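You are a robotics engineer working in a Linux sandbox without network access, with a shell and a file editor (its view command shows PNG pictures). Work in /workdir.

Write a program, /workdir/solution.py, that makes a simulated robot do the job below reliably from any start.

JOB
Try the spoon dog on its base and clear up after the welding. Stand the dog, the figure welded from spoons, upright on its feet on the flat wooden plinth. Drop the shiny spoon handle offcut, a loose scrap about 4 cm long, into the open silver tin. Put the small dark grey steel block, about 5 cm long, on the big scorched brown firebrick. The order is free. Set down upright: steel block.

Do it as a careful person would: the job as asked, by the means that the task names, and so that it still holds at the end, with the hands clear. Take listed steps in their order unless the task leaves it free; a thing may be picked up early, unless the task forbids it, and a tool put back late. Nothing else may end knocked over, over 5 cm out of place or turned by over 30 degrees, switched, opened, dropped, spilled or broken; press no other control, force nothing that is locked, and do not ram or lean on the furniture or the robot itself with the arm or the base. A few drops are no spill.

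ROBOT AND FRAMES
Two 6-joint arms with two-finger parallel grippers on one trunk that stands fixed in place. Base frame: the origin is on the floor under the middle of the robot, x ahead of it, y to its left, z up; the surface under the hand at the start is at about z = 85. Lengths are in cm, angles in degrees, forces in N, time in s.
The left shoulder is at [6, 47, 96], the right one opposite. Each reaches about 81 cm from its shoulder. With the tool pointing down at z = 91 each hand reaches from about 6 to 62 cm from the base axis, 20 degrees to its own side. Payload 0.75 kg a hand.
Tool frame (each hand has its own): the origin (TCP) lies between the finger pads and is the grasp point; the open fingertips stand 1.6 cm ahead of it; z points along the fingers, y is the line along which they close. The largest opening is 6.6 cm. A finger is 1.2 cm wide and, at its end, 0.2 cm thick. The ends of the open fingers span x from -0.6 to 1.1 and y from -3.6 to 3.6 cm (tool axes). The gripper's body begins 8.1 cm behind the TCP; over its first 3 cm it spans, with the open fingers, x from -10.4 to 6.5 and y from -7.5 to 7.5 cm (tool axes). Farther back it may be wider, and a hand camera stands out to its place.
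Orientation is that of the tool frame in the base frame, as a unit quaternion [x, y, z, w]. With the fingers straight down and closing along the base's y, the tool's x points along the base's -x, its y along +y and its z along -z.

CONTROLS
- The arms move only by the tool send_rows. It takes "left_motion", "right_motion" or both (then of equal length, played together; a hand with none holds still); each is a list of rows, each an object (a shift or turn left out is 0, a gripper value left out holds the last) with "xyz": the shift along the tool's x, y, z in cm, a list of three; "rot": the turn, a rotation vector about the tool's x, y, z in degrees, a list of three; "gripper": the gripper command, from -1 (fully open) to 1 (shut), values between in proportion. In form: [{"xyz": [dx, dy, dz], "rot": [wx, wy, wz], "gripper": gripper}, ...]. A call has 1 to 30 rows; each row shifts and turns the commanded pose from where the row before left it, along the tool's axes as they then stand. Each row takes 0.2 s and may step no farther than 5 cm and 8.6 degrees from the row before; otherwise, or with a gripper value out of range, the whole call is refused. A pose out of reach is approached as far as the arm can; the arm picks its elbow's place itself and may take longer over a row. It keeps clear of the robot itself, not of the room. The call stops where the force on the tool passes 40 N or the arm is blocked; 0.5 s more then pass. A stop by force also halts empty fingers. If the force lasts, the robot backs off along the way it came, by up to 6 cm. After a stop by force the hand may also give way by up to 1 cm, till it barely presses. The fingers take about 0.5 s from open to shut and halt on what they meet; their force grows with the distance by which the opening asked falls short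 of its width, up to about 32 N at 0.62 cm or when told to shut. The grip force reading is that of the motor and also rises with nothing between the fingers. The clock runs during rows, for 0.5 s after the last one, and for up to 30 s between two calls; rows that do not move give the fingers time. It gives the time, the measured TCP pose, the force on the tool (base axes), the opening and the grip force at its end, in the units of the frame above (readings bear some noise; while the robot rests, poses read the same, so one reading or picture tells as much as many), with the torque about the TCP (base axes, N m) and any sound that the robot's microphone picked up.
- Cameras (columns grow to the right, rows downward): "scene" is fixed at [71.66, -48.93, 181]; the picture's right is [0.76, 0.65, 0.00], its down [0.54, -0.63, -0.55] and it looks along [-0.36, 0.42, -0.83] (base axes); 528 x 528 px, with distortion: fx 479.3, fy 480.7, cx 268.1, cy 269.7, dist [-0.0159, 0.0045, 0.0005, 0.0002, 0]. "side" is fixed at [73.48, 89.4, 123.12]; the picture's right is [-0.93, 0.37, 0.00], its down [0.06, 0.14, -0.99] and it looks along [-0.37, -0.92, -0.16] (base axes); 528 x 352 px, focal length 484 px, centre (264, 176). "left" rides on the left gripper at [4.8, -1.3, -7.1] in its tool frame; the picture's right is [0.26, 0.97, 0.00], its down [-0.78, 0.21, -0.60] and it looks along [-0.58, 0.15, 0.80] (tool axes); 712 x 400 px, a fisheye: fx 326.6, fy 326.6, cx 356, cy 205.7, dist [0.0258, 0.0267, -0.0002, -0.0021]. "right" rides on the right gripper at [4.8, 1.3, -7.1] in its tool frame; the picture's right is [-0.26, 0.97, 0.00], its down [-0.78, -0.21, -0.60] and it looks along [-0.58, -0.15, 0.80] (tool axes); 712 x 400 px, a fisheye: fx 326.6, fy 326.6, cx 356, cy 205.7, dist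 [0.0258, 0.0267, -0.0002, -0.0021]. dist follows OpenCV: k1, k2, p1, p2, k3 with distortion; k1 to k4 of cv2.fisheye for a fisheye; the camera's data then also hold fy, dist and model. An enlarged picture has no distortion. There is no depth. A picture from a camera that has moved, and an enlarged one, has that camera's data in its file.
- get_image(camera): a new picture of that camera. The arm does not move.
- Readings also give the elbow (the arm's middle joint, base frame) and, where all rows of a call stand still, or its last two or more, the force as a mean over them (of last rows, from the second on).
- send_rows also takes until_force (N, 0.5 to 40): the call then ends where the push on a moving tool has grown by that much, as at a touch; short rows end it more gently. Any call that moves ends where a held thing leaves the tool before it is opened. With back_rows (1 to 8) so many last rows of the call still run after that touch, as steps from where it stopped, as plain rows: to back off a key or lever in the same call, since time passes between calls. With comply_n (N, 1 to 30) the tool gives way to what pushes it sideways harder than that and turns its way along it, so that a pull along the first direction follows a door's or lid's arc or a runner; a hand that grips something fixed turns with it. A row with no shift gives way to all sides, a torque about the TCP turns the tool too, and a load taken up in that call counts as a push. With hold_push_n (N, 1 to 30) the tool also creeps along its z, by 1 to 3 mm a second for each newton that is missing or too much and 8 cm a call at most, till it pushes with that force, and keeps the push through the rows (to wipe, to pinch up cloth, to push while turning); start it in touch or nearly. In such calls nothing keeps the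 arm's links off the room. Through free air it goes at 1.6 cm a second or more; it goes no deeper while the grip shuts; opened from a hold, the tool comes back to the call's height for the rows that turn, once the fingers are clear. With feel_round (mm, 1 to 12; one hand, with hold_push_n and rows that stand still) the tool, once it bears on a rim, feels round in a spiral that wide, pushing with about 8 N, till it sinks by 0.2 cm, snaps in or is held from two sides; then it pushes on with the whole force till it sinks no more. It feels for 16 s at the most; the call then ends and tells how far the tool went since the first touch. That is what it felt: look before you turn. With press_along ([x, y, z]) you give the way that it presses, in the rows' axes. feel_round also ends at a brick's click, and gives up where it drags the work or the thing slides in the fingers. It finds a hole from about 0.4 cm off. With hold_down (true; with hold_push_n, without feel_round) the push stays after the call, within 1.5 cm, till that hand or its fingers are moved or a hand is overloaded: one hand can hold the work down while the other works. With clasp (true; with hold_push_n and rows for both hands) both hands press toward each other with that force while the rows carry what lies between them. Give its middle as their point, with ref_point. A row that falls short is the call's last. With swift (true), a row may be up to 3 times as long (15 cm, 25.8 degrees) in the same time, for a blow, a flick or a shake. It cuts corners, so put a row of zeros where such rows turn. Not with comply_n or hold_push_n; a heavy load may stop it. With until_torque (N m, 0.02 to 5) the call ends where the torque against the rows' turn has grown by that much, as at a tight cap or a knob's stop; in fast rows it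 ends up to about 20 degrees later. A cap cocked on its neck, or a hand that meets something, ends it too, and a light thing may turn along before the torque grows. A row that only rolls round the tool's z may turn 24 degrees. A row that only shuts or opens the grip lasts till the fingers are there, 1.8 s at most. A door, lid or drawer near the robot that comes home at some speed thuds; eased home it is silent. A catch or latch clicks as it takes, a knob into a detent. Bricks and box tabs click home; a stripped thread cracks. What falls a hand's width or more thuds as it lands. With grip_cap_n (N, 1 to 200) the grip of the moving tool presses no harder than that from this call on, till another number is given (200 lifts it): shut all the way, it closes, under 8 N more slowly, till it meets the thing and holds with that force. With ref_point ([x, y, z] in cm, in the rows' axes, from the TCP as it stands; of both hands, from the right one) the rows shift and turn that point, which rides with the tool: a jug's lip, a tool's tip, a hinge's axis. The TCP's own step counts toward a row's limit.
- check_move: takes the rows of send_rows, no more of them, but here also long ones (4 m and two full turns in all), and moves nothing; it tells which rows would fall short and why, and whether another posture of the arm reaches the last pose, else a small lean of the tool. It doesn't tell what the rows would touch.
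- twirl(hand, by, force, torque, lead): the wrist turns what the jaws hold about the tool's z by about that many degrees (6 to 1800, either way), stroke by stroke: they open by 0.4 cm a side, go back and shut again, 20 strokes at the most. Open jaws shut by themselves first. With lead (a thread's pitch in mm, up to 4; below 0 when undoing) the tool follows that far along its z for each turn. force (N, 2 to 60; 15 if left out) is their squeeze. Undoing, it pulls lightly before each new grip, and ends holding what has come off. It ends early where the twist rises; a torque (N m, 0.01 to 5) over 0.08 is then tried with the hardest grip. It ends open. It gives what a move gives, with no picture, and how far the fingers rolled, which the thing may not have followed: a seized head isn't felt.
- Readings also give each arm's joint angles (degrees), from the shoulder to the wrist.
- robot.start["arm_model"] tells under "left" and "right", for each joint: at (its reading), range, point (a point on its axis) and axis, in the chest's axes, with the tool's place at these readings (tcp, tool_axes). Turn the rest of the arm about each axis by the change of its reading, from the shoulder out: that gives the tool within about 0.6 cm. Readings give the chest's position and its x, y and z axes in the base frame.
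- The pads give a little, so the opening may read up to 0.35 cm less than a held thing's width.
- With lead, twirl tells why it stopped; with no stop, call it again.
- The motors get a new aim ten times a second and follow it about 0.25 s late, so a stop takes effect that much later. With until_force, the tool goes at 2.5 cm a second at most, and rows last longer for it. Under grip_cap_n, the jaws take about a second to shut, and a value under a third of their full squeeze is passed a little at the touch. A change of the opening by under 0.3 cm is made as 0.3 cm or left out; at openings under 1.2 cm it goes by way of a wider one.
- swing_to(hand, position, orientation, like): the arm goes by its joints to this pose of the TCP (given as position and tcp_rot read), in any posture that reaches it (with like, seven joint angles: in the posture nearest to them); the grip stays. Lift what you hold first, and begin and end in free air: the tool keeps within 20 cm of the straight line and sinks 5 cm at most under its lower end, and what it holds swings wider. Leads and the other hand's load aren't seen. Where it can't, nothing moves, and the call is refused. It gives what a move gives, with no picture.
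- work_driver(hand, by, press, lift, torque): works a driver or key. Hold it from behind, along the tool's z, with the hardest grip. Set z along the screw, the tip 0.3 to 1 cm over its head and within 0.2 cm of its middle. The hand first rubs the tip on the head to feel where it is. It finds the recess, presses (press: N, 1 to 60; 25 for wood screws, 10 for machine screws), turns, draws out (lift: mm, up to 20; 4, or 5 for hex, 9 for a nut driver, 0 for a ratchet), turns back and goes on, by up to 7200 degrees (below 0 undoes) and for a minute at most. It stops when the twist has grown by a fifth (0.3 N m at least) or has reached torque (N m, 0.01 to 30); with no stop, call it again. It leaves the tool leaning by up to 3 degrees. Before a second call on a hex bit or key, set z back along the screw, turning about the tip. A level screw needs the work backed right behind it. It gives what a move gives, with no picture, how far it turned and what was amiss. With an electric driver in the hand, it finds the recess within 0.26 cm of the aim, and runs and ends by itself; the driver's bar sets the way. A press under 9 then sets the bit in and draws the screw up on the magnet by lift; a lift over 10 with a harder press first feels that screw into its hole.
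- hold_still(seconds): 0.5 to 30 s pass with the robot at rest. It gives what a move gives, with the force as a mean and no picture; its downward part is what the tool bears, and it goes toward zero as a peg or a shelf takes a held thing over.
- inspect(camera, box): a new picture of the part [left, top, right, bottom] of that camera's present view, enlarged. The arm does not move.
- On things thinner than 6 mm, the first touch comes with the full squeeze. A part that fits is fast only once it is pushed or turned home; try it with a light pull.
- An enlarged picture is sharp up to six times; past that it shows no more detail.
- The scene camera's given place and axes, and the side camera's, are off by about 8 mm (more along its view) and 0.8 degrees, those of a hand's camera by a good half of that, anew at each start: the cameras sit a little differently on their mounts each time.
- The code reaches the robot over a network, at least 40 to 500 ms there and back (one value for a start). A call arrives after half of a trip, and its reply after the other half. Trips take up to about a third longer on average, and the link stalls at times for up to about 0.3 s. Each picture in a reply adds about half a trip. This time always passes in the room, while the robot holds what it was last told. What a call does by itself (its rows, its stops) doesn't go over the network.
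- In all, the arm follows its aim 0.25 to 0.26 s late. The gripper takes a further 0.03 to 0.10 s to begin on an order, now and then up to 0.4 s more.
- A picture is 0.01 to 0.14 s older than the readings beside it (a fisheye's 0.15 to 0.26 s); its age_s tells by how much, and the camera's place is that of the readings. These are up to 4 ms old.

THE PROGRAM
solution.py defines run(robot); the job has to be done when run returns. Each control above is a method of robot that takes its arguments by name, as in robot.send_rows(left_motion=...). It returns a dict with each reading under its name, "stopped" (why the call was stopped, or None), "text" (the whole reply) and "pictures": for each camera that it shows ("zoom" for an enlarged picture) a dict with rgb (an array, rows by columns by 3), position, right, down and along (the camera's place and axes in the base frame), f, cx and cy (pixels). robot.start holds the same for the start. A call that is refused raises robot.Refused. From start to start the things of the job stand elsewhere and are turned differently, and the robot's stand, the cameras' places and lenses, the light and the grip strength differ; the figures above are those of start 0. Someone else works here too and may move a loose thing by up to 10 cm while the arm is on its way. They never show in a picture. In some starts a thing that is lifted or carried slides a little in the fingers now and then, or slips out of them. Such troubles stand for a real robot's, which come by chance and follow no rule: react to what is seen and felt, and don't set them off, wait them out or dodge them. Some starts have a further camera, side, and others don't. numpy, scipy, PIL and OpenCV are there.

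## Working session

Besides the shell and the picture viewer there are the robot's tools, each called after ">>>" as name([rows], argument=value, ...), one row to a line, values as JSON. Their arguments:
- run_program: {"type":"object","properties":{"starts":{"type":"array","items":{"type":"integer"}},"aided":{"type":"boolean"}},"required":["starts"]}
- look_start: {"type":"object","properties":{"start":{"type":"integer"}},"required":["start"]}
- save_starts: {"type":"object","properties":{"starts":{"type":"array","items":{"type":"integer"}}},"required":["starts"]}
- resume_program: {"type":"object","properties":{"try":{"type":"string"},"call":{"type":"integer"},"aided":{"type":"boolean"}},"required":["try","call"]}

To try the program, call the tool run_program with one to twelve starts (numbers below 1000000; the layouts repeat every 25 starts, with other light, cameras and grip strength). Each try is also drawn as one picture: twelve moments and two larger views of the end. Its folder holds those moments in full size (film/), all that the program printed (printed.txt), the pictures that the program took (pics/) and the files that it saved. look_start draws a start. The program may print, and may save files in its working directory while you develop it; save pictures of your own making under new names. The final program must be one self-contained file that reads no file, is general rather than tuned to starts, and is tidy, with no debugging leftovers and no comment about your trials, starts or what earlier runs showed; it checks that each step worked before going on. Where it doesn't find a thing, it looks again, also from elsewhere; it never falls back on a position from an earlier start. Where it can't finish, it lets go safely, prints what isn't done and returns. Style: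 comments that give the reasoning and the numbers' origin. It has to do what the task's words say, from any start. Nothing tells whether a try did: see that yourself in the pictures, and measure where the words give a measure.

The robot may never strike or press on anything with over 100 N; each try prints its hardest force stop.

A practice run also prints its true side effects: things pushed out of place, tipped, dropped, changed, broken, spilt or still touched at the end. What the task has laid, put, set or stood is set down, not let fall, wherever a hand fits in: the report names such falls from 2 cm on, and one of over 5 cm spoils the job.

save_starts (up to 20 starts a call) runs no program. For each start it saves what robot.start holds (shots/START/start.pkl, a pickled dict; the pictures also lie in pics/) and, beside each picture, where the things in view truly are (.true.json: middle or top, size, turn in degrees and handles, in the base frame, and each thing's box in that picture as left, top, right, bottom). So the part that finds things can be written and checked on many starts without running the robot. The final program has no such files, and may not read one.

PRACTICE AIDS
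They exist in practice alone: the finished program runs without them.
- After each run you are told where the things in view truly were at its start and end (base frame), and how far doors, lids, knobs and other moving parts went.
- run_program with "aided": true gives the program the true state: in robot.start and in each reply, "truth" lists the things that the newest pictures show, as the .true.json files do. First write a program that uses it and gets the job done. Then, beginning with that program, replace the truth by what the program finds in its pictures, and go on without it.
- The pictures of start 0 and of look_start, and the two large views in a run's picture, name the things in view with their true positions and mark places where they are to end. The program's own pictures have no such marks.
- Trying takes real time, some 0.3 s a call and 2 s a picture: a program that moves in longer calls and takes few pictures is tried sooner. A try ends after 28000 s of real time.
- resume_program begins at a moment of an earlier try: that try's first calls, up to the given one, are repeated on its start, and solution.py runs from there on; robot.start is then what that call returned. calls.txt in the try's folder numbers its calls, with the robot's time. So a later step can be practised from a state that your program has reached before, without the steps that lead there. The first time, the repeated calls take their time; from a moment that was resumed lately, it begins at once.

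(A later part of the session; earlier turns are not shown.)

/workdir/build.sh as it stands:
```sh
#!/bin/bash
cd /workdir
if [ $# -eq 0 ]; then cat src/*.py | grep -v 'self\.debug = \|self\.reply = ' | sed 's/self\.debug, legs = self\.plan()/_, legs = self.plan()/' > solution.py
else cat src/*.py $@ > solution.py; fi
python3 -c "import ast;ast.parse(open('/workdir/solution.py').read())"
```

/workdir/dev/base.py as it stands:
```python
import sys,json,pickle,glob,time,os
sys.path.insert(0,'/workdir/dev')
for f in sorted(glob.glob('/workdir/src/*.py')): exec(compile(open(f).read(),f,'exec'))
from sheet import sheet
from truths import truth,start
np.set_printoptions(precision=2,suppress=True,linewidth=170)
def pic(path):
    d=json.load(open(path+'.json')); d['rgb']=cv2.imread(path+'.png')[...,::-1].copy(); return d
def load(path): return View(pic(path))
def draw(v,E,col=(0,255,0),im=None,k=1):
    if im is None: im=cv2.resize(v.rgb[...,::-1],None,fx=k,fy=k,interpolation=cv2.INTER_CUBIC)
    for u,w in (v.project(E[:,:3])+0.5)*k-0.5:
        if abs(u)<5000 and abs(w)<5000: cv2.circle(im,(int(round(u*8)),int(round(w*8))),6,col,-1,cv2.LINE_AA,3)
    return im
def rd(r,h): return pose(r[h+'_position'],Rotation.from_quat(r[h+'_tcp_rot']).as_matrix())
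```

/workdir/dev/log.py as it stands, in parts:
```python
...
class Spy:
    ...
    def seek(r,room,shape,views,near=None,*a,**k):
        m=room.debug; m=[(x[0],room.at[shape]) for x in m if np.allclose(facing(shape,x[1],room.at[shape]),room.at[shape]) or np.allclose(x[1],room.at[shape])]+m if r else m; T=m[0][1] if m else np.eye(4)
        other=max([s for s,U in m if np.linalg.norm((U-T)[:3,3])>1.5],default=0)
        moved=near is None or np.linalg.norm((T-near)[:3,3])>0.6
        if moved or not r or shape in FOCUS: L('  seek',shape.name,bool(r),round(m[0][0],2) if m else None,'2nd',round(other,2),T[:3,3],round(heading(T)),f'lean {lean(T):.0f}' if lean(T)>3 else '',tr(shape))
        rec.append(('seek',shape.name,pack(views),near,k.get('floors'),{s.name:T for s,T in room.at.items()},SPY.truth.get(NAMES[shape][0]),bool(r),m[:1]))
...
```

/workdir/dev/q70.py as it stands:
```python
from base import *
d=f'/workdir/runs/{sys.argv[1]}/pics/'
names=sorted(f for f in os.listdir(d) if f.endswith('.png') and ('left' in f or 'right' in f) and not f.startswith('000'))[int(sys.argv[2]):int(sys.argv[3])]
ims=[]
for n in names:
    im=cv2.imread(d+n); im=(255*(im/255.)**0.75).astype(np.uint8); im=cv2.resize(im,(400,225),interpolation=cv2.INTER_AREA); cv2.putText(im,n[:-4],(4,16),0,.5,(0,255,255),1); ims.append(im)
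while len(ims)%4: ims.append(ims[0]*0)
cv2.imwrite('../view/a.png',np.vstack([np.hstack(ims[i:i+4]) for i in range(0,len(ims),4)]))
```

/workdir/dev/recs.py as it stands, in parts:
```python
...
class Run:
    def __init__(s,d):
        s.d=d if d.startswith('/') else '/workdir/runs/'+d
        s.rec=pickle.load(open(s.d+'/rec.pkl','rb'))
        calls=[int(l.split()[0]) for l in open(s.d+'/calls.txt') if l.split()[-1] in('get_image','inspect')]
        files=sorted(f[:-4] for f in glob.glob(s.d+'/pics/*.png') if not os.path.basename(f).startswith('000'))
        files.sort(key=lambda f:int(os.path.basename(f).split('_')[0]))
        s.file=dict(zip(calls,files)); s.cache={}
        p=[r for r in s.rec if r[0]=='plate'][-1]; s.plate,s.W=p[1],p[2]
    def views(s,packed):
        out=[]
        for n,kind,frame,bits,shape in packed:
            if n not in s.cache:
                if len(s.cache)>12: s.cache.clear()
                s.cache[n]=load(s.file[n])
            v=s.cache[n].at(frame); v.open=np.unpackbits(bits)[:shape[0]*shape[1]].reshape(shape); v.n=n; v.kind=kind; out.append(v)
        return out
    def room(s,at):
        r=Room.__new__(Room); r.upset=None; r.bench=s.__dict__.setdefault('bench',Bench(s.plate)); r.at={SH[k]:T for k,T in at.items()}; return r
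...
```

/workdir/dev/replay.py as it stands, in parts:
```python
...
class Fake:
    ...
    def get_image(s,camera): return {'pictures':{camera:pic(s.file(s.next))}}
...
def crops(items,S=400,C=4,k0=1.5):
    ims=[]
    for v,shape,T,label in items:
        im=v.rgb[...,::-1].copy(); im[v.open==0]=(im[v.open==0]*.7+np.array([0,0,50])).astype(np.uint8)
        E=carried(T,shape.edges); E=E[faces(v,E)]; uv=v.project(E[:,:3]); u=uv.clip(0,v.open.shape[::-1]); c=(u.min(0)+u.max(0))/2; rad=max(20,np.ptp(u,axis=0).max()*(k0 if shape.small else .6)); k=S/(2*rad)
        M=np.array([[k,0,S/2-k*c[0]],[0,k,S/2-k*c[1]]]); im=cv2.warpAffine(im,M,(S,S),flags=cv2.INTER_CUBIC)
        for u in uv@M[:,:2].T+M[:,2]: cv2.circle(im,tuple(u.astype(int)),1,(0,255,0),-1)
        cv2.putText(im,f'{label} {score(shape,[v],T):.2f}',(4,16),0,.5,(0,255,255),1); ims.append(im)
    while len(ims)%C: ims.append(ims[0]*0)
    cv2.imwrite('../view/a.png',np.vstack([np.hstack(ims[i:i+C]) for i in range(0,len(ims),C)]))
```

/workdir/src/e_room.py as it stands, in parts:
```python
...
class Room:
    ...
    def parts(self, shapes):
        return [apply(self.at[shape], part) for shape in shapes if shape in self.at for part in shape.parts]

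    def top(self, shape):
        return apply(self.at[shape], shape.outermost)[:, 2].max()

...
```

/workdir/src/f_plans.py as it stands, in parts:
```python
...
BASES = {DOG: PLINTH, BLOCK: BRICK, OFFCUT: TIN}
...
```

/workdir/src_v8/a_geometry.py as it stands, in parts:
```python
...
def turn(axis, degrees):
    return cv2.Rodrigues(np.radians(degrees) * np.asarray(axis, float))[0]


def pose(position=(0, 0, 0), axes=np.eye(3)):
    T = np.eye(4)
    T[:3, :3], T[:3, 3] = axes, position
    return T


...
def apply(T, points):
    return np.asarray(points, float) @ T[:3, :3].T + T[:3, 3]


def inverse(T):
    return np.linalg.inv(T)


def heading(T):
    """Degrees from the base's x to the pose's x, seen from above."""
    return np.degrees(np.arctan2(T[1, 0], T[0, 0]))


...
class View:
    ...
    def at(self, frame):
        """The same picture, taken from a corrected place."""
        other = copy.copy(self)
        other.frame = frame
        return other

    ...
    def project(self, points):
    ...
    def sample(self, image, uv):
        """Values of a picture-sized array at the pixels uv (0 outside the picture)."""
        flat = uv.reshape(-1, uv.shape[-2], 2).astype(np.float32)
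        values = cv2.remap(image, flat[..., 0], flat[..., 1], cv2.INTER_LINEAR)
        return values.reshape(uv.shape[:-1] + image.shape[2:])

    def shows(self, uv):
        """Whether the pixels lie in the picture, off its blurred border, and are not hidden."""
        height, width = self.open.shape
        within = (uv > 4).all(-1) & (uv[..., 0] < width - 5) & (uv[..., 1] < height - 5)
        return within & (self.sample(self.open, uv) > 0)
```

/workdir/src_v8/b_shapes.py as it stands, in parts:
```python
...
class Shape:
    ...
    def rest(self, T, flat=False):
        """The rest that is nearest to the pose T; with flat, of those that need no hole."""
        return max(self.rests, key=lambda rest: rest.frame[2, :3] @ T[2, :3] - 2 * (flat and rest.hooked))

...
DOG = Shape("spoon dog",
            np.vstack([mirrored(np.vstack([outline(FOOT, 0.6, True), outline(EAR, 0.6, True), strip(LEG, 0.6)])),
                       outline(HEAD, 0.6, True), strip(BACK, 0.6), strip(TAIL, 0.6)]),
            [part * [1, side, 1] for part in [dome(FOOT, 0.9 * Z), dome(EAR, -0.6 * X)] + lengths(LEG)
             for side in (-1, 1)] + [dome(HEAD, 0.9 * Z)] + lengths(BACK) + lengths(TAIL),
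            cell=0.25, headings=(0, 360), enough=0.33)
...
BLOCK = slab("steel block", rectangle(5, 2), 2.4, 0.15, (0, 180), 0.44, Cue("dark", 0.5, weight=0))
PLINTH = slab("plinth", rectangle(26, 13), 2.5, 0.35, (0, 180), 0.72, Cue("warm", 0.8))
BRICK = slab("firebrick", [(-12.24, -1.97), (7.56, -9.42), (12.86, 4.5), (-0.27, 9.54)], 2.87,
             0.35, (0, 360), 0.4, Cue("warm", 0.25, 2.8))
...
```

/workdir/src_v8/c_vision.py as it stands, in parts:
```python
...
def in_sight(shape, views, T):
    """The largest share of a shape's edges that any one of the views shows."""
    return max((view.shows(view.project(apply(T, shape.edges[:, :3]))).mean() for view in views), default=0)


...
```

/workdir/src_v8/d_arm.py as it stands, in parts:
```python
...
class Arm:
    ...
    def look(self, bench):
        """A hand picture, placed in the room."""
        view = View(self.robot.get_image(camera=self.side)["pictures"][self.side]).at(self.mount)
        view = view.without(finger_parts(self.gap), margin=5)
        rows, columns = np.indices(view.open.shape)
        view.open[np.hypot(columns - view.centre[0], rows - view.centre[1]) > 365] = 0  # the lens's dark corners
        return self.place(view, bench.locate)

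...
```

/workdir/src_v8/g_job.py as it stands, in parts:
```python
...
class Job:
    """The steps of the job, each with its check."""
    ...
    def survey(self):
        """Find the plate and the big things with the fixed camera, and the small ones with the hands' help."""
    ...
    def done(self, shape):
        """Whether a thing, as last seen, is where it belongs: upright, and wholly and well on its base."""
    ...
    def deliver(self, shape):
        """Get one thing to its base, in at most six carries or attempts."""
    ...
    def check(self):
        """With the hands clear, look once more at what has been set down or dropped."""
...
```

```bash
cd /workdir; cat dev/exp12.py; cat dev/exp17.py; sed -n 1,110p src/d_arm.py
```

```text
# ---- dev: go on from 032_start1004, where the offcut hangs in a hole
def _resumed(robot):
    robot.send_rows(left_motion=[{'gripper':-1},{}],right_motion=[{'gripper':-1},{}])
    st=dict(robot.hold_still(seconds=.5)); st['pictures']={c:robot.get_image(camera=c)['pictures'][c] for c in('scene','left','right')}; robot.start=st
    job=Job(robot); room=job.room; job.survey(); tiles=room.first
    room.seek(DOG,tiles,floors=[room.top(PLINTH)]); room.seek(BLOCK,tiles,floors=[room.top(BRICK)])
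    room.at[OFFCUT]=room.at[BRICK]@pose((-11.4,2.75,0),turn(Z,68))
    def blank(v):   # as if the hole had been empty at first
        v=copy.copy(v); v.tone=v.tone.copy(); v.shrunk={}
        c=v.project(apply(room.bench.plate,(-13.8,21.8,0.2))).astype(int); m=np.zeros(v.open.shape,np.uint8); cv2.circle(m,(int(c[0]),int(c[1])),22,1,-1)
        v.tone[m>0]=np.median(v.tone,(0,1)); return v
    room.first=[blank(v) for v in tiles]
    job.find(OFFCUT); job.deliver(OFFCUT); job.check(); print({s.name:job.done(s) for s in BASES})
_run=_resumed


# ---- dev: topple the block on the brick, its top away from the left arm; only the block is delivered
_deliver=Job.deliver; DONE=[]
def deliver(self,shape):
    if shape is not BLOCK: return
    if not DONE:
        DONE.append(1); room=self.room; arm=room.arms[0]
        for _ in range(3):
            pl=Planner(room,BLOCK)
            bearing=np.degrees(np.arctan2(*(room.at[BRICK][:3,3]-arm.foot)[1::-1]))
            good=np.abs(np.cos(np.radians([heading(T)-bearing for T in pl.places])))<0.3
            pl.places,pl.costs=pl.places[good],pl.costs[good]
            try: self.shift(BLOCK,pl.leg())
            except Trouble as t:
                if isinstance(t,Lost): self.find(t.shape)
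            if self.done(BLOCK): break
        T=room.at[BLOCK]
        hold=min(holds((0,0,1.5),0.8,FULL_GAP,(90,270),(-52,52)),key=lambda h:strain(arm,T@h.grip))
        self.take(BLOCK,Leg(arm,hold,None,False))
        out=np.sign((T@hold.grip)[:3,2]@T[:3,1])
        P=T@pose(out*Y)@pose(axes=turn(X,-out*52))@pose(-out*Y)
        arm.follow([shifted(arm.tool,1*Z),shifted(P@hold.grip,1*Z)],1); arm.move(shifted(P@hold.grip,.2*Z)); arm.open_to(FULL_GAP); self.withdraw(arm)
        L('SABOTAGE'); self.find(BLOCK)
    return _deliver(self,shape)
Job.deliver=deliver
Job.order=lambda self:[BLOCK]


# ---------------------------------------------------------------------- arms
# Link lengths and the elbow's set-off are those of robot.start["arm_model"].

UPPER_ARM, FOREARM, HAND, SET_OFF = 30.58, 30.0, 20.0, 11.23
FULL_GAP = 6.6
TOOL_AXES = np.column_stack([-Z, Y, X])  # the tool's axes in those of the last link
DOWN = np.column_stack([-X, Y, -Z])


def forward(shoulder, q):
    """Tool pose, and a point on and the axis of each joint, at the angles q (degrees)."""
    swing = turn(Z, q[0])
    elbow = shoulder + swing @ turn(Y, q[1] + SET_OFF) @ Z * UPPER_ARM
    fore = swing @ turn(Y, q[1] + q[2] - 90)
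    wrist = elbow + fore[:, 0] * FOREARM
    rolled = fore @ turn(X, q[3])
    last = rolled @ turn(Y, q[4]) @ turn(X, q[5])
    points = np.array([shoulder, shoulder, elbow, wrist, wrist, wrist])
    axes = np.array([Z, swing[:, 1], swing[:, 1], fore[:, 0], rolled[:, 1], last[:, 0]])
    return pose(wrist + last[:, 0] * HAND, last @ TOOL_AXES), points, axes


def joint_angles(shoulder, T):
    """The elbow-up posture for a tool pose, or for many; out of reach, the arm is left straight."""
    d = T[..., :3, 3] - HAND * T[..., :3, 2] - shoulder
    span = np.linalg.norm(d, axis=-1)
    upper, fore = (np.arccos(np.clip((a * a + span * span - b * b) / (2 * a * span), -1, 1))
                   for a, b in ((UPPER_ARM, FOREARM), (FOREARM, UPPER_ARM)))
    swing, lean = np.arctan2(d[..., 1], d[..., 0]), np.arccos(d[..., 2] / span)
    side = np.stack([-np.sin(swing), np.cos(swing), 0 * swing], -1)
    ahead = np.sin(lean + fore)[..., None] * np.cross(side, Z) + np.cos(lean + fore)[..., None] * Z
    M = np.stack([ahead, side, np.cross(ahead, side)], -2) @ T[..., :3, :3] @ TOOL_AXES.T
    q = [swing, lean - upper, upper + fore, np.arctan2(M[..., 1, 0], -M[..., 2, 0]),
         np.arccos(M[..., 0, 0].clip(-1, 1)), np.arctan2(M[..., 0, 1], M[..., 0, 2])]
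    return np.degrees(np.stack(q, -1)) + [0, -SET_OFF, SET_OFF, 0, 0, 0]


def joint_twists(shoulder, q):
    """Columns: the tool's twist per radian of each joint."""
    T, points, axes = forward(shoulder, q)
    return np.hstack([np.cross(axes, T[:3, 3] - points), axes]).T


def pointing(azimuth, tilt):
    """Tool axes: fingers down, swung out toward the azimuth by tilt, closing level."""
    return turn(Z, azimuth) @ turn(Y, -tilt) @ DOWN


class Arm:
    """One arm, moved in the room's frame.

    The tool lies off its readings much as if each joint were read a few degrees wrong.
    Each hand picture that matches the bench measures that error; the offsets of the
    joints, and of the arm's foot in the room, are fitted to those measurements, with most
    weight on the ones made in a like posture.
    """

    OFFSETS = np.r_[np.radians([1.5, 2, 2, 3, 3, 3]), 1.8, 1.8, 0.4]  # their likely size
    # The joints' ranges less 7 degrees or more. Under 32 degrees the elbow is nearly straight, and
    # under 15 the wrist's two rolls line up and would have to spin.
    LOWEST, HIGHEST = np.array([(-115, 115), (-70, 62), (32, 160), (-160, 160), (15, 119), (-166, 166)]).T
    # Degrees by which each joint stays behind its order, fitted to small moves to and fro and
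    # cut by a tenth against overshoot. The shoulder's share, and its sag, grow per cm of reach.
    STICK = np.array([0.1, 0.23, 0.34, 0.12, 0.2, 0.15])
    STICK_MORE, SAG = np.outer([0.0145, 0.033], np.eye(6)[1])

    def __init__(self, robot, side):
        self.robot, self.side, self.sign = robot, side, 1 if side == "left" else -1
        self.shoulder = np.array([6.0, 47.0 * self.sign, 96.0])
        self.foot, self.bias = self.shoulder, np.zeros(6)  # the shoulder in the room's frame; the joints' offsets
        self.home = pose((24, 47 * self.sign, 114), DOWN)
        self.measured, self.located = [], False
        self.ways = np.zeros(6)  # the sense in which each joint last moved
        self.note(robot.start)
        self.order, self.bearing = self.read, None  # bearing: where the tool would be if nothing held it up
        self.mount = self.find_mount(View(robot.start["pictures"][side]))

    def note(self, reply):
        """Keep this arm's readings from a reply."""
        self.read = pose(reply[self.side + "_position"],
                         Rotation.from_quat(reply[self.side + "_tcp_rot"]).as_matrix())
        self.gap, self.squeeze = reply[self.side + "_finger_gap"], reply[self.side + "_grip_force"]

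    def find_mount(self, view):
        """The camera's pose in the tool frame. It sits up to 1.5 cm off; the fingers show how."""
        fingers = Shape("fingers", finger_edges(self.gap), finger_parts(self.gap), 0.05, None, 0.5)

        def fitted(mount, reach, finest):
            return twisted(mount, fit_edges(lambda x: [(view.at(twisted(mount, x)), fingers.edges)],
                                            np.zeros(6), [0.4] * 3 + [0.008] * 3, reach, finest))

        # A finger's edges lie only 1 cm apart, so a fit from one guess may settle on the wrong ones.
        told = inverse(self.read) @ view.frame
        fits = [fitted(fitted(told @ pose(off), 0.8, 0.15), 0.4, 0.025)
                for off in product((0, -0.7, 0.7), (0, -0.7, 0.7), (0, -1.2, 1.2))]
        return max(fits, key=lambda mount: score(fingers, [view.at(mount)], np.eye(4)))

    def error(self, read):
        """The twist from a read pose to the true one, its covariance, and the fitted offsets."""
        q = joint_angles(self.shoulder, read)
        H, b = np.diag(self.OFFSETS ** -2.0), np.zeros(9)
        for then, A, twist, doubt in self.measured:
            # Play and sag: a fifth of a degree a joint on the spot, more in other postures.
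            loose = np.radians(0.2 + 0.012 * np.linalg.norm(q - then)) * A[:, :6]
            weighted = np.linalg.solve(doubt + loose @ loose.T + 1e-3 * A[:, 6:] @ A[:, 6:].T, A).T
            H, b = H + weighted @ A, b + weighted @ twist
        A, offsets = self.slopes(q), np.linalg.solve(H, b)
        return A @ offsets, A @ np.linalg.solve(H, A.T), offsets
```

```bash
cd /workdir; cat > dev/exp18.py <<'E'


# ---- dev: go on from 059_start1067, where the block lies with an end at the brick
def _resumed(robot):
    robot.send_rows(left_motion=[{'gripper':-1},{}],right_motion=[{'gripper':-1},{}])
    st=dict(robot.hold_still(seconds=.5)); st['pictures']={c:robot.get_image(camera=c)['pictures'][c] for c in('scene','left','right')}; robot.start=st
    job=Job(robot); room=job.room; job.survey(); tiles=room.first
    room.seek(DOG,tiles,floors=[room.top(PLINTH)])
    room.at[BLOCK]=room.at[BRICK]@pose((-8.6,-6.9,0),turn(Z,82)); room.upset=BLOCK
    room.seek(BLOCK,tiles,room.at[BLOCK],6)
    job.deliver(BLOCK); job.check(); print({s.name:job.done(s) for s in BASES})
_run=_resumed
E
./build.sh dev/log.py dev/exp18.py
```

```text
(no output)
```

>>> resume_program(try="059_start1067", call=60, aided=true)

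```text
start 1067: the program ran to its end; ended at 312 s after 77 calls; force stops 0; side effects: steel block tipped; picture: runs/060_start1067/film.png
truly, at the start (base frame, cm): spoon dog middle [48.6, -17.2, 96.2], turned -152.0 degrees; wooden plinth middle [44.1, -40.0, 88.2], turned 7.0 degrees; spoon handle offcut middle [35.4, 4.5, 87.5], turned -112.0 degrees; quench tin middle [72.0, -27.9, 90.7], turned 87.0 degrees; steel block middle [29.8, -6.6, 88.2], turned 152.0 degrees; scorched firebrick middle [46.9, 1.8, 88.5], turned -90.0 degrees; teaspoon middle [36.5, 46.0, 85.4], turned -90.0 degrees; welding plate middle [43.8, -20.3, 86.0], turned -90.0 degrees; bent spoon leg middle [37.9, 31.7, 91.1], turned -80.0 degrees; spoon handle middle [39.1, 57.5, 85.4], turned to 0.0 degrees (shut 0.0, open 90.0); teaspoon middle [44.9, 43.5, 85.4], turned -93.0 degrees; spoon handle middle [44.2, 56.5, 85.4], turned to 0.0 degrees (shut 0.0, open 90.0); teaspoon middle [49.6, 43.0, 85.4], turned -86.0 degrees; spoon handle middle [49.8, 56.5, 85.4], turned to 0.0 degrees (shut 0.0, open 90.0); bent spoon leg middle [42.6, 24.5, 91.1], turned -110.0 degrees; tablespoon middle [39.0, 68.4, 85.5], turned -89.0 degrees
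truly, at the end (base frame, cm): spoon dog middle [45.0, -39.7, 98.7], turned -172.0 degrees; wooden plinth middle [44.1, -40.0, 88.2], turned 7.0 degrees; spoon handle offcut middle [35.4, 4.5, 87.5], turned -112.0 degrees; quench tin middle [72.0, -27.9, 90.7], turned 87.0 degrees; steel block middle [48.9, 2.2, 91.1], turned -90.0 degrees; scorched firebrick middle [46.9, 1.8, 88.5], turned -90.0 degrees; teaspoon middle [36.5, 46.0, 85.4], turned -90.0 degrees; bent spoon leg middle [37.9, 31.7, 91.1], turned -80.0 degrees; spoon handle middle [39.1, 57.5, 85.4], turned to 0.0 degrees (shut 0.0, open 90.0); teaspoon middle [44.9, 43.5, 85.4], turned -93.0 degrees; spoon handle middle [44.2, 56.5, 85.4], turned to 0.0 degrees (shut 0.0, open 90.0); bent spoon leg middle [42.6, 24.5, 91.1], turned -110.0 degrees; teaspoon middle [49.6, 43.0, 85.4], turned -86.0 degrees; tablespoon middle [39.0, 68.4, 85.5], turned -89.0 degrees; spoon handle middle [49.8, 56.5, 85.4], turned to 0.0 degrees (shut 0.0, open 90.0); earth clamp lever middle [31.3, 15.0, 89.8], turned to -1.0 degrees (shut 0.0, open 22.0)
truly, parts that move: spoon handle turns from 0 (shut) to 90 (open) degrees: 0 at the start, 0 to 0 on the way, 0 at the end; spoon handle turns from 0 (shut) to 90 (open) degrees: 0 at the start, 0 to 0 on the way, 0 at the end; spoon handle turns from 0 (shut) to 90 (open) degrees: 0 at the start, 0 to 0 on the way, 0 at the end; earth clamp lever turns from 0 (shut) to 22 (open) degrees: -1 at the start, -1 to -1 on the way, -1 at the end; lamp head turns from 0 (shut) to 60 (open) degrees: 0 at the start, 0 to 0 on the way, 0 at the end; top bench drawer slides from 0 (shut) to 380 (open) mm: 0 at the start, 0 to 0 on the way, 0 at the end; spoon handle turns from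 0 (shut) to 90 (open) degrees: 0 at the start, 0 to 0 on the way, 0 at the end
{'spoon dog': np.True_, 'steel block': np.True_, 'offcut': False}
```

```bash
cd /workdir; cut -c1-220 runs/060_start1067/out.txt; python3 - <<'E'
import sys; sys.argv=['x']
E
cd dev; python3 q70.py 059_start1067 6 16
```

```text
[13] plate [np.float64(0.81), np.float64(0.81)]
[13]   seek tin True 0.93 2nd 0.27 [ 71.37 -27.42  85.  ] -1  | true [ 72.  -27.9  90.7] yaw 87 tilt 0
[13]   seek spoon dog True 0.56 2nd 0.2 [ 42.68 -39.91  87.  ] 7  | true [ 45.  -39.7  98.7] yaw 8 tilt 0
[13]   seek plinth True 0.95 2nd 0.6 [ 43.48 -39.3   87.  ] 7  | true [ 44.1 -40.   88.2] yaw 7 tilt 0
[13]   seek firebrick True 0.76 2nd 0.54 [46.4  2.5 87. ] 0  | true [46.9  1.8 88.5] yaw 0 tilt 0
[14] travel right True [ 27. -30. 113.] [20] left 0.2 gap 6.6
[15]  look right (530, 585) [-0.28  0.82 -0.05] [ 0.   0.6 -1.8]
[16] travel right True [ 24. -47. 114.] [21, 21] left 0.2 gap 6.6
[17] travel left True [ 24.   4. 113.] [49, 51] left 0.3 gap 6.6
[18]   seek steel block False 0.36 2nd 0.21 [37.71 -4.34 86.97] 80  | true [38.2 -5.  88. ] yaw 43 tilt 90
[18]   seek offcut True 0.61 2nd 0.4 [35.11  5.24 87.01] -111  | true [35.4  4.5 87.5] yaw 68 tilt 6
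[18]   seek spoon dog True 0.58 2nd 0.22 [ 44.32 -39.04  89.49] 7  | true [ 45.  -39.7  98.7] yaw 8 tilt 0
[18]   seek steel block True 0.65 2nd 0.35 [38.97 -4.53 87.98] 82 lean 89 | true [38.2 -5.  88. ] yaw 43 tilt 90
[18] PLAN steel block right dir90 camhead dip0 cost 8.8 RELAY [36.79 -7.96 89.42]
[19]  open [ 24.   -46.86 114.33]
[20] travel left True [ 24.  47. 114.] [48, 51] left 0.5 gap 6.6
[21] travel right True [38. -5. 96.] [59, 65, 60, 63] left 0.3 gap 3.81
[23]   seek steel block True 0.69 2nd 0.19 [38.99 -4.49 87.96] 82 lean 89 | true [38.2 -5.  88. ] yaw 43 tilt 90
[24]  move True left [-0.08 -0.09  0.1 ] 0.4
[26]   seek steel block True 0.71 2nd 0.22 [38.97 -4.52 87.91] 82 lean 89 | true [38.2 -5.  88. ] yaw 43 tilt 90
[27]  move True left [-0.06  0.04  0.04] 0.2
[30]  shut gap 2.35 22.0
[31] travel right True [37. -8. 91.] [16] left 0.7 gap 2.35
[33]   in fingers 0.51 [37.8  -7.84 88.63] pitch 0.7 roll -89.1 chg [-0.09  0.22  0.14] [-1.1  1.5 -0. ] | true [37.  -8.4 88.9] yaw -141 tilt 89
[35]  move True left [-0.04 -0.06  0.14] 0.4
[37]  press left [-0.11 -0.13  0.3 ] behind [0.11 0.13 0.27] gap 2.35 [3.0, 3.8, 7.1]
[38]  relax [37.03 -7.74 89.37] [-8.0, -10.4, -5.2]
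[39]  open [37.05 -7.69 89.37]
[40]  open [37.05 -7.69 89.38]
[43]   seek steel block True 0.64 2nd 0.4 [38.21 -7.25 87.95] 91 lean 89 | true [37.4 -8.  88. ] yaw 37 tilt 90
[43] PLAN steel block right az-90 roll-0 tilt-70 cost 3.0 last [48.38  2.49 91.72]
[44]  open [37.27 -7.81 96.52]
[45] travel right True [35. -7. 96.] [15, 17, 17, 15] left 0.4 gap 6.56
[47]   seek steel block True 0.81 2nd 0.28 [38.23 -7.22 88.  ] 91 lean 90 | true [37.4 -8.  88. ] yaw 37 tilt 90
[49]  move True left [-0.    0.   -0.05] 0.7
[51]   seek steel block True 0.79 2nd 0.3 [38.24 -7.22 87.98] 91 lean 90 | true [37.4 -8.  88. ] yaw 37 tilt 90
[52]  move True left [-0.05  0.05  0.02] 0.1
[55]  shut gap 4.95 21.5
[57] travel right True [48.  3. 93.] [63, 72, 76] left 0.3 gap 4.95
[59]   in fingers 0.91 [48.32  3.28 91.15] pitch -0.5 roll -18.9 chg [-0.13  0.22 -0.24] [ 1.8 -0.1 -0.3] | true [48.7  2.9 92.6] yaw 0 tilt 159
[61]  move True left [ 0.03 -0.04 -0.07] 0.2
[63]  press left [-0.14 -0.16  0.21] behind [0.14 0.16 0.59] gap 4.95 [9.7, 5.2, 7.7]
[64]  relax [48.59  2.66 91.79] [-0.2, -0.7, -3.4]
[65]  open [48.57  2.69 91.84]
[66]  open [48.58  2.69 91.87]
[69]   seek steel block True 0.77 2nd 0.27 [48.55  2.96 89.87] -1  | true [48.9  2.2 91.1] yaw 0 tilt 180
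[71] travel right True [ 24. -47. 114.] [62, 61, 68, 64] left 0.5 gap 6.56
[77]   seek steel block True 0.78 2nd 0.3 [48.49  2.96 89.87] -1  | true [48.9  2.2 91.1] yaw 0 tilt 180
[77] end t 311.5
```

```bash
cd /workdir/dev; cat > q82.py <<'E'
from recs import *
import replay
items=[]
R=Run('060_start1067')
for r in R.rec:
    if r[0]=='seek' and r[1]=='steel block' and r[7]:
        for v in R.views(r[2]):
            T=r[5]['steel block']
            if in_sight(BLOCK,[v],T)>.5 and v.kind=='hand': items.append((v,T,f'{v.n} tilt {r[6]["tilt"]}'))
R=Run('044_start235')
for r in R.rec:
    if r[0]=='seek' and r[1]=='steel block' and r[7]:
        for v in R.views(r[2]):
            T=r[5]['steel block']
            if in_sight(BLOCK,[v],T)>.5 and v.kind=='hand' and np.linalg.norm(v.eye-T[:3,3])<19: items.append((v,T,f'{v.n} tilt {r[6]["tilt"]}'))
ims=[];S=420
for v,T,label in items[:12]:
    uv=v.project(apply(T,BLOCK.parts[0])); c=(uv.min(0)+uv.max(0))/2; rad=np.ptp(uv,axis=0).max()*.62; k=S/(2*rad)
    im=(255*(v.rgb[...,::-1]/255.)**0.6).astype(np.uint8)
    M=np.array([[k,0,S/2-k*c[0]],[0,k,S/2-k*c[1]]]); im=cv2.warpAffine(im,M,(S,S),flags=cv2.INTER_CUBIC)
    cv2.putText(im,label,(4,16),0,.5,(0,255,255),1); ims.append(im)
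while len(ims)%4: ims.append(ims[0]*0)
cv2.imwrite('../view/a.png',np.vstack([np.hstack(ims[i:i+4]) for i in range(0,len(ims),4)]))
E
python3 q82.py
```

```text
Traceback (most recent call last):
  File "/workdir/dev/q82.py", line 7, in <module>
    for v in R.views(r[2]):
             ~~~~~~~^^^^^^
  File "/workdir/dev/recs.py", line 18, in views
    s.cache[n]=load(s.file[n])
                    ~~~~~~^^^
KeyError: 9
```

View /workdir/view/a.png

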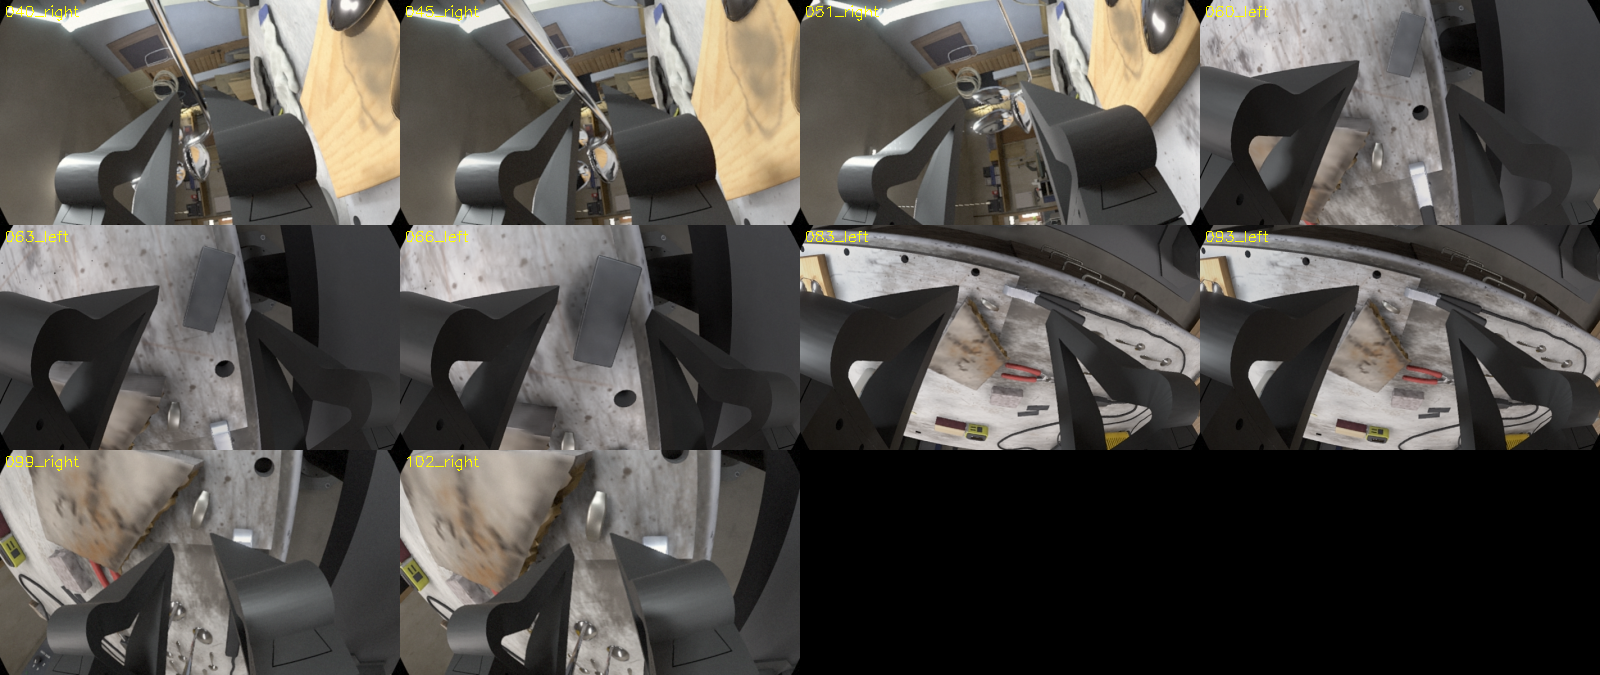

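```bash
cd /workdir/dev; head -5 ../runs/060_start1067/calls.txt; ls ../runs/060_start1067/pics | grep png | tr '\n' ' '; cat > q82.py <<'E'
from recs import *
items=[]
for d in ('060_start1067','044_start235'):
    R=Run(d)
    if d.startswith('060'):
        calls=[int(l.split()[0]) for l in open(R.d+'/calls.txt') if l.split()[-1] in('get_image','inspect')]
        files=sorted(f[:-4] for f in glob.glob(R.d+'/pics/*.png') if not os.path.basename(f).startswith('000'))
        calls=[c-60 for c in calls if c>60]; R.file=dict(zip(calls[::-1],files[::-1]))
    for r in R.rec:
        if r[0] in('seek','fingers') and r[1]=='steel block':
            for v in R.views([p for p in r[2] if p[1]=='hand']):
                T=r[5]['steel block'] if r[0]=='seek' and 'steel block' in r[5] else r[5] if r[0]=='fingers' else None
                if T is not None and in_sight(BLOCK,[v],T)>.5 and np.linalg.norm(v.eye-T[:3,3])<19: items.append((v,T,f'{d[:3]} {v.n} tilt {r[6]["tilt"]}'))
ims=[];S=400
for v,T,label in items[:12]:
    uv=v.project(apply(T,BLOCK.parts[0])); c=(uv.min(0)+uv.max(0))/2; rad=np.ptp(uv,axis=0).max()*.62; k=S/(2*rad)
    im=(255*(v.rgb[...,::-1]/255.)**0.6).astype(np.uint8)
    M=np.array([[k,0,S/2-k*c[0]],[0,k,S/2-k*c[1]]]); im=cv2.warpAffine(im,M,(S,S),flags=cv2.INTER_CUBIC)
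    cv2.putText(im,label,(4,16),0,.5,(0,255,255),1); ims.append(im)
while len(ims)%4: ims.append(ims[0]*0)
cv2.imwrite('../view/a.png',np.vstack([np.hstack(ims[i:i+4]) for i in range(0,len(ims),4)]))
E
python3 q82.py
```

```text
1 2.2 s send_rows
2 4.4 s send_rows
3 4.4 s inspect
4 4.5 s inspect
5 4.6 s inspect
078_scene.png 079_left.png 080_right.png 083_zoom.png 084_zoom.png 085_zoom.png 086_zoom.png 087_zoom.png 088_zoom.png 091_right.png 094_left.png 099_right.png 100_zoom.png 103_right.png 104_zoom.png 106_right.png 107_zoom.png 110_right.png 111_zoom.png 121_right.png 122_zoom.png 126_right.png 127_zoom.png 130_right.png 131_zoom.png 133_right.png 134_zoom.png 139_right.png 140_zoom.png 150_right.png 151_zoom.png 155_zoom.png 156_zoom.png 157_zoom.png 158_zoom.png 159_zoom.png 160_zoom.png 
```

View /workdir/view/a.png

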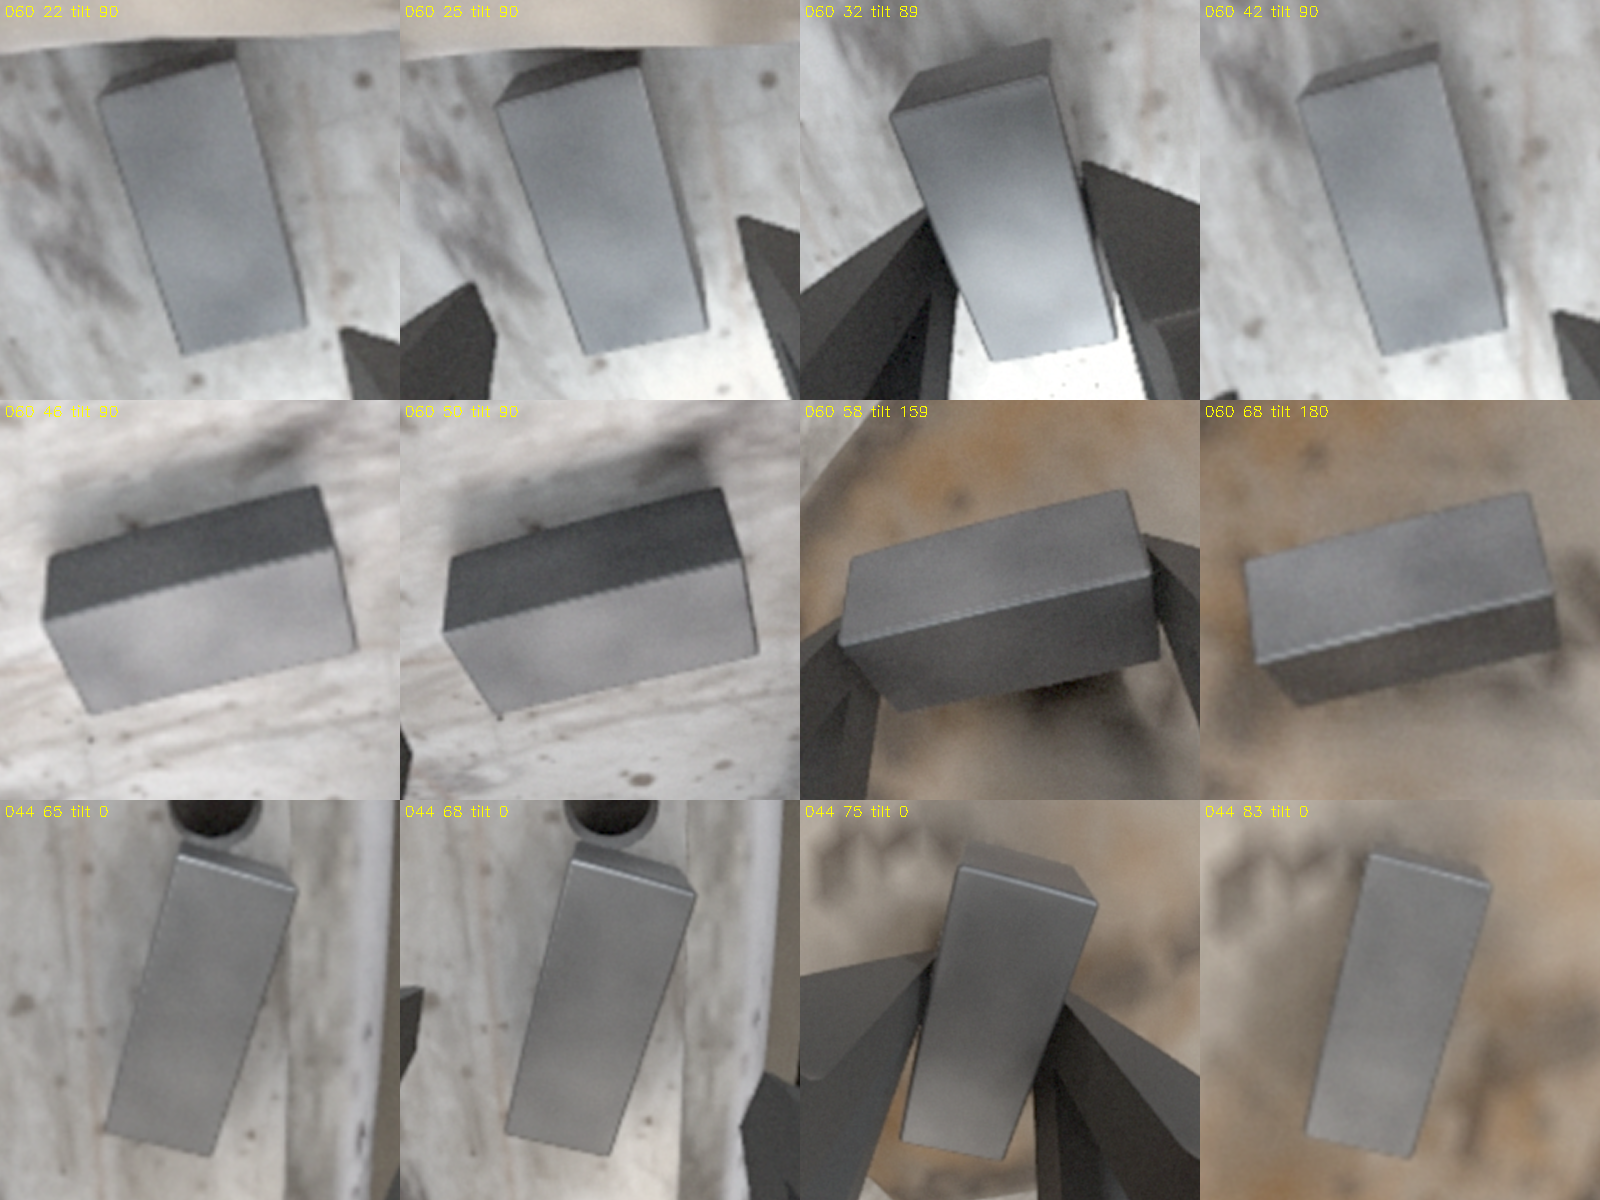

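```bash
cd /workdir/dev; cat > q83.py <<'E'
from recs import *
def getrun(d):
    R=Run(d)
    if d.startswith('060'):
        calls=[int(l.split()[0]) for l in open(R.d+'/calls.txt') if l.split()[-1] in('get_image','inspect')]
        files=sorted(f[:-4] for f in glob.glob(R.d+'/pics/*.png') if not os.path.basename(f).startswith('000'))
        calls=[c-60 for c in calls if c>60]; R.file=dict(zip(calls[::-1],files[::-1]))
    return R
def face(v,L,look,step=.05,m=.15):
    l,w=look.footprint.max(0)
    xs,ys=np.arange(-l+m+step/2,l-m,step),np.arange(-w+m+step/2,w-m,step)
    G=np.stack(np.broadcast_arrays(xs,ys[:,None],look.height),-1); uv=v.project(apply(L,G.reshape(-1,3)).reshape(G.shape))
    return v.sample(v.tone,uv),v.shows(uv)
def flat(g,ok,deg=2):
    y,x=np.meshgrid(np.linspace(-1,1,g.shape[0]),np.linspace(-1,1,g.shape[1]),indexing='ij')
    A=np.stack([x**0,x,y]+([x*x] if deg>1 else []),-1)
    r=(g-A@np.linalg.lstsq(A[ok],g[ok],rcond=None)[0])*ok
    return cv2.GaussianBlur(r,(0,0),2)/cv2.GaussianBlur(ok*1.,(0,0),2).clip(.2)*ok
if __name__=='__main__':
  out=[]
  for d in sorted(os.path.basename(d) for d in glob.glob('/workdir/runs/0*')):
    if d[:3] not in('028','029','031','038','044','056','060') or not os.path.exists('/workdir/runs/'+d+'/rec.pkl'): continue
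    R=getrun(d); done=set()
    for r in R.rec:
        if r[0]=='seek' and r[1]=='steel block' and r[7] and r[6]:
            T=r[5]['steel block']; frame,look,_=BLOCK.rest(T); L=T@inverse(frame)
            try: views=R.views([p for p in r[2] if p[1]=='hand'])
            except KeyError: continue
            for v in views:
                if v.n in done or np.linalg.norm(v.eye-T[:3,3])>19: continue
                done.add(v.n); g,ok=face(v,L,look)
                if ok.mean()>.9: out.append(dict(run=d,n=v.n,lying=look is not BLOCK,g=g,ok=ok,L=L,true=r[6],W=R.W))
  pickle.dump(out,open('q83.pkl','wb')); print(len(out),sum(o['lying'] for o in out))
E
python3 q83.py; cat > q84.py <<'E'
from q83 import *
out=pickle.load(open('q83.pkl','rb'))
ims=[];seen={}
for o in [o for o in out if o['lying']]+[o for o in out if not o['lying']]:
    g,ok=o['g'][...,0],o['ok']
    if not o['lying']:
        if seen.get(o['run']): continue
        seen[o['run']]=1
        if np.cos(np.radians(heading(o['L'])-o['true']['yaw']-90))<0: g,ok=g[::-1,::-1],ok[::-1,::-1]
    im=(128+flat(g,ok,1)*1200).clip(0,255).astype(np.uint8); im=cv2.resize(im,None,fx=2,fy=2)
    c=np.zeros((104,196),np.uint8); c[18:18+im.shape[0],:im.shape[1]]=im
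    cv2.putText(c,f"{o['run'][:3]}_{o['run'][9:]} {o['n']} {'L' if o['lying'] else 'U'}{o['true']['tilt']} y{o['true']['yaw']-round(heading(o['L']))}",(2,12),0,.38,255,1); ims.append(c)
ims=ims[:72]
while len(ims)%8: ims.append(ims[0]*0)
cv2.imwrite('../view/a.png',np.vstack([np.hstack(ims[i:i+8]) for i in range(0,len(ims),8)]))
E
python3 q84.py
```

```text
195 22
```

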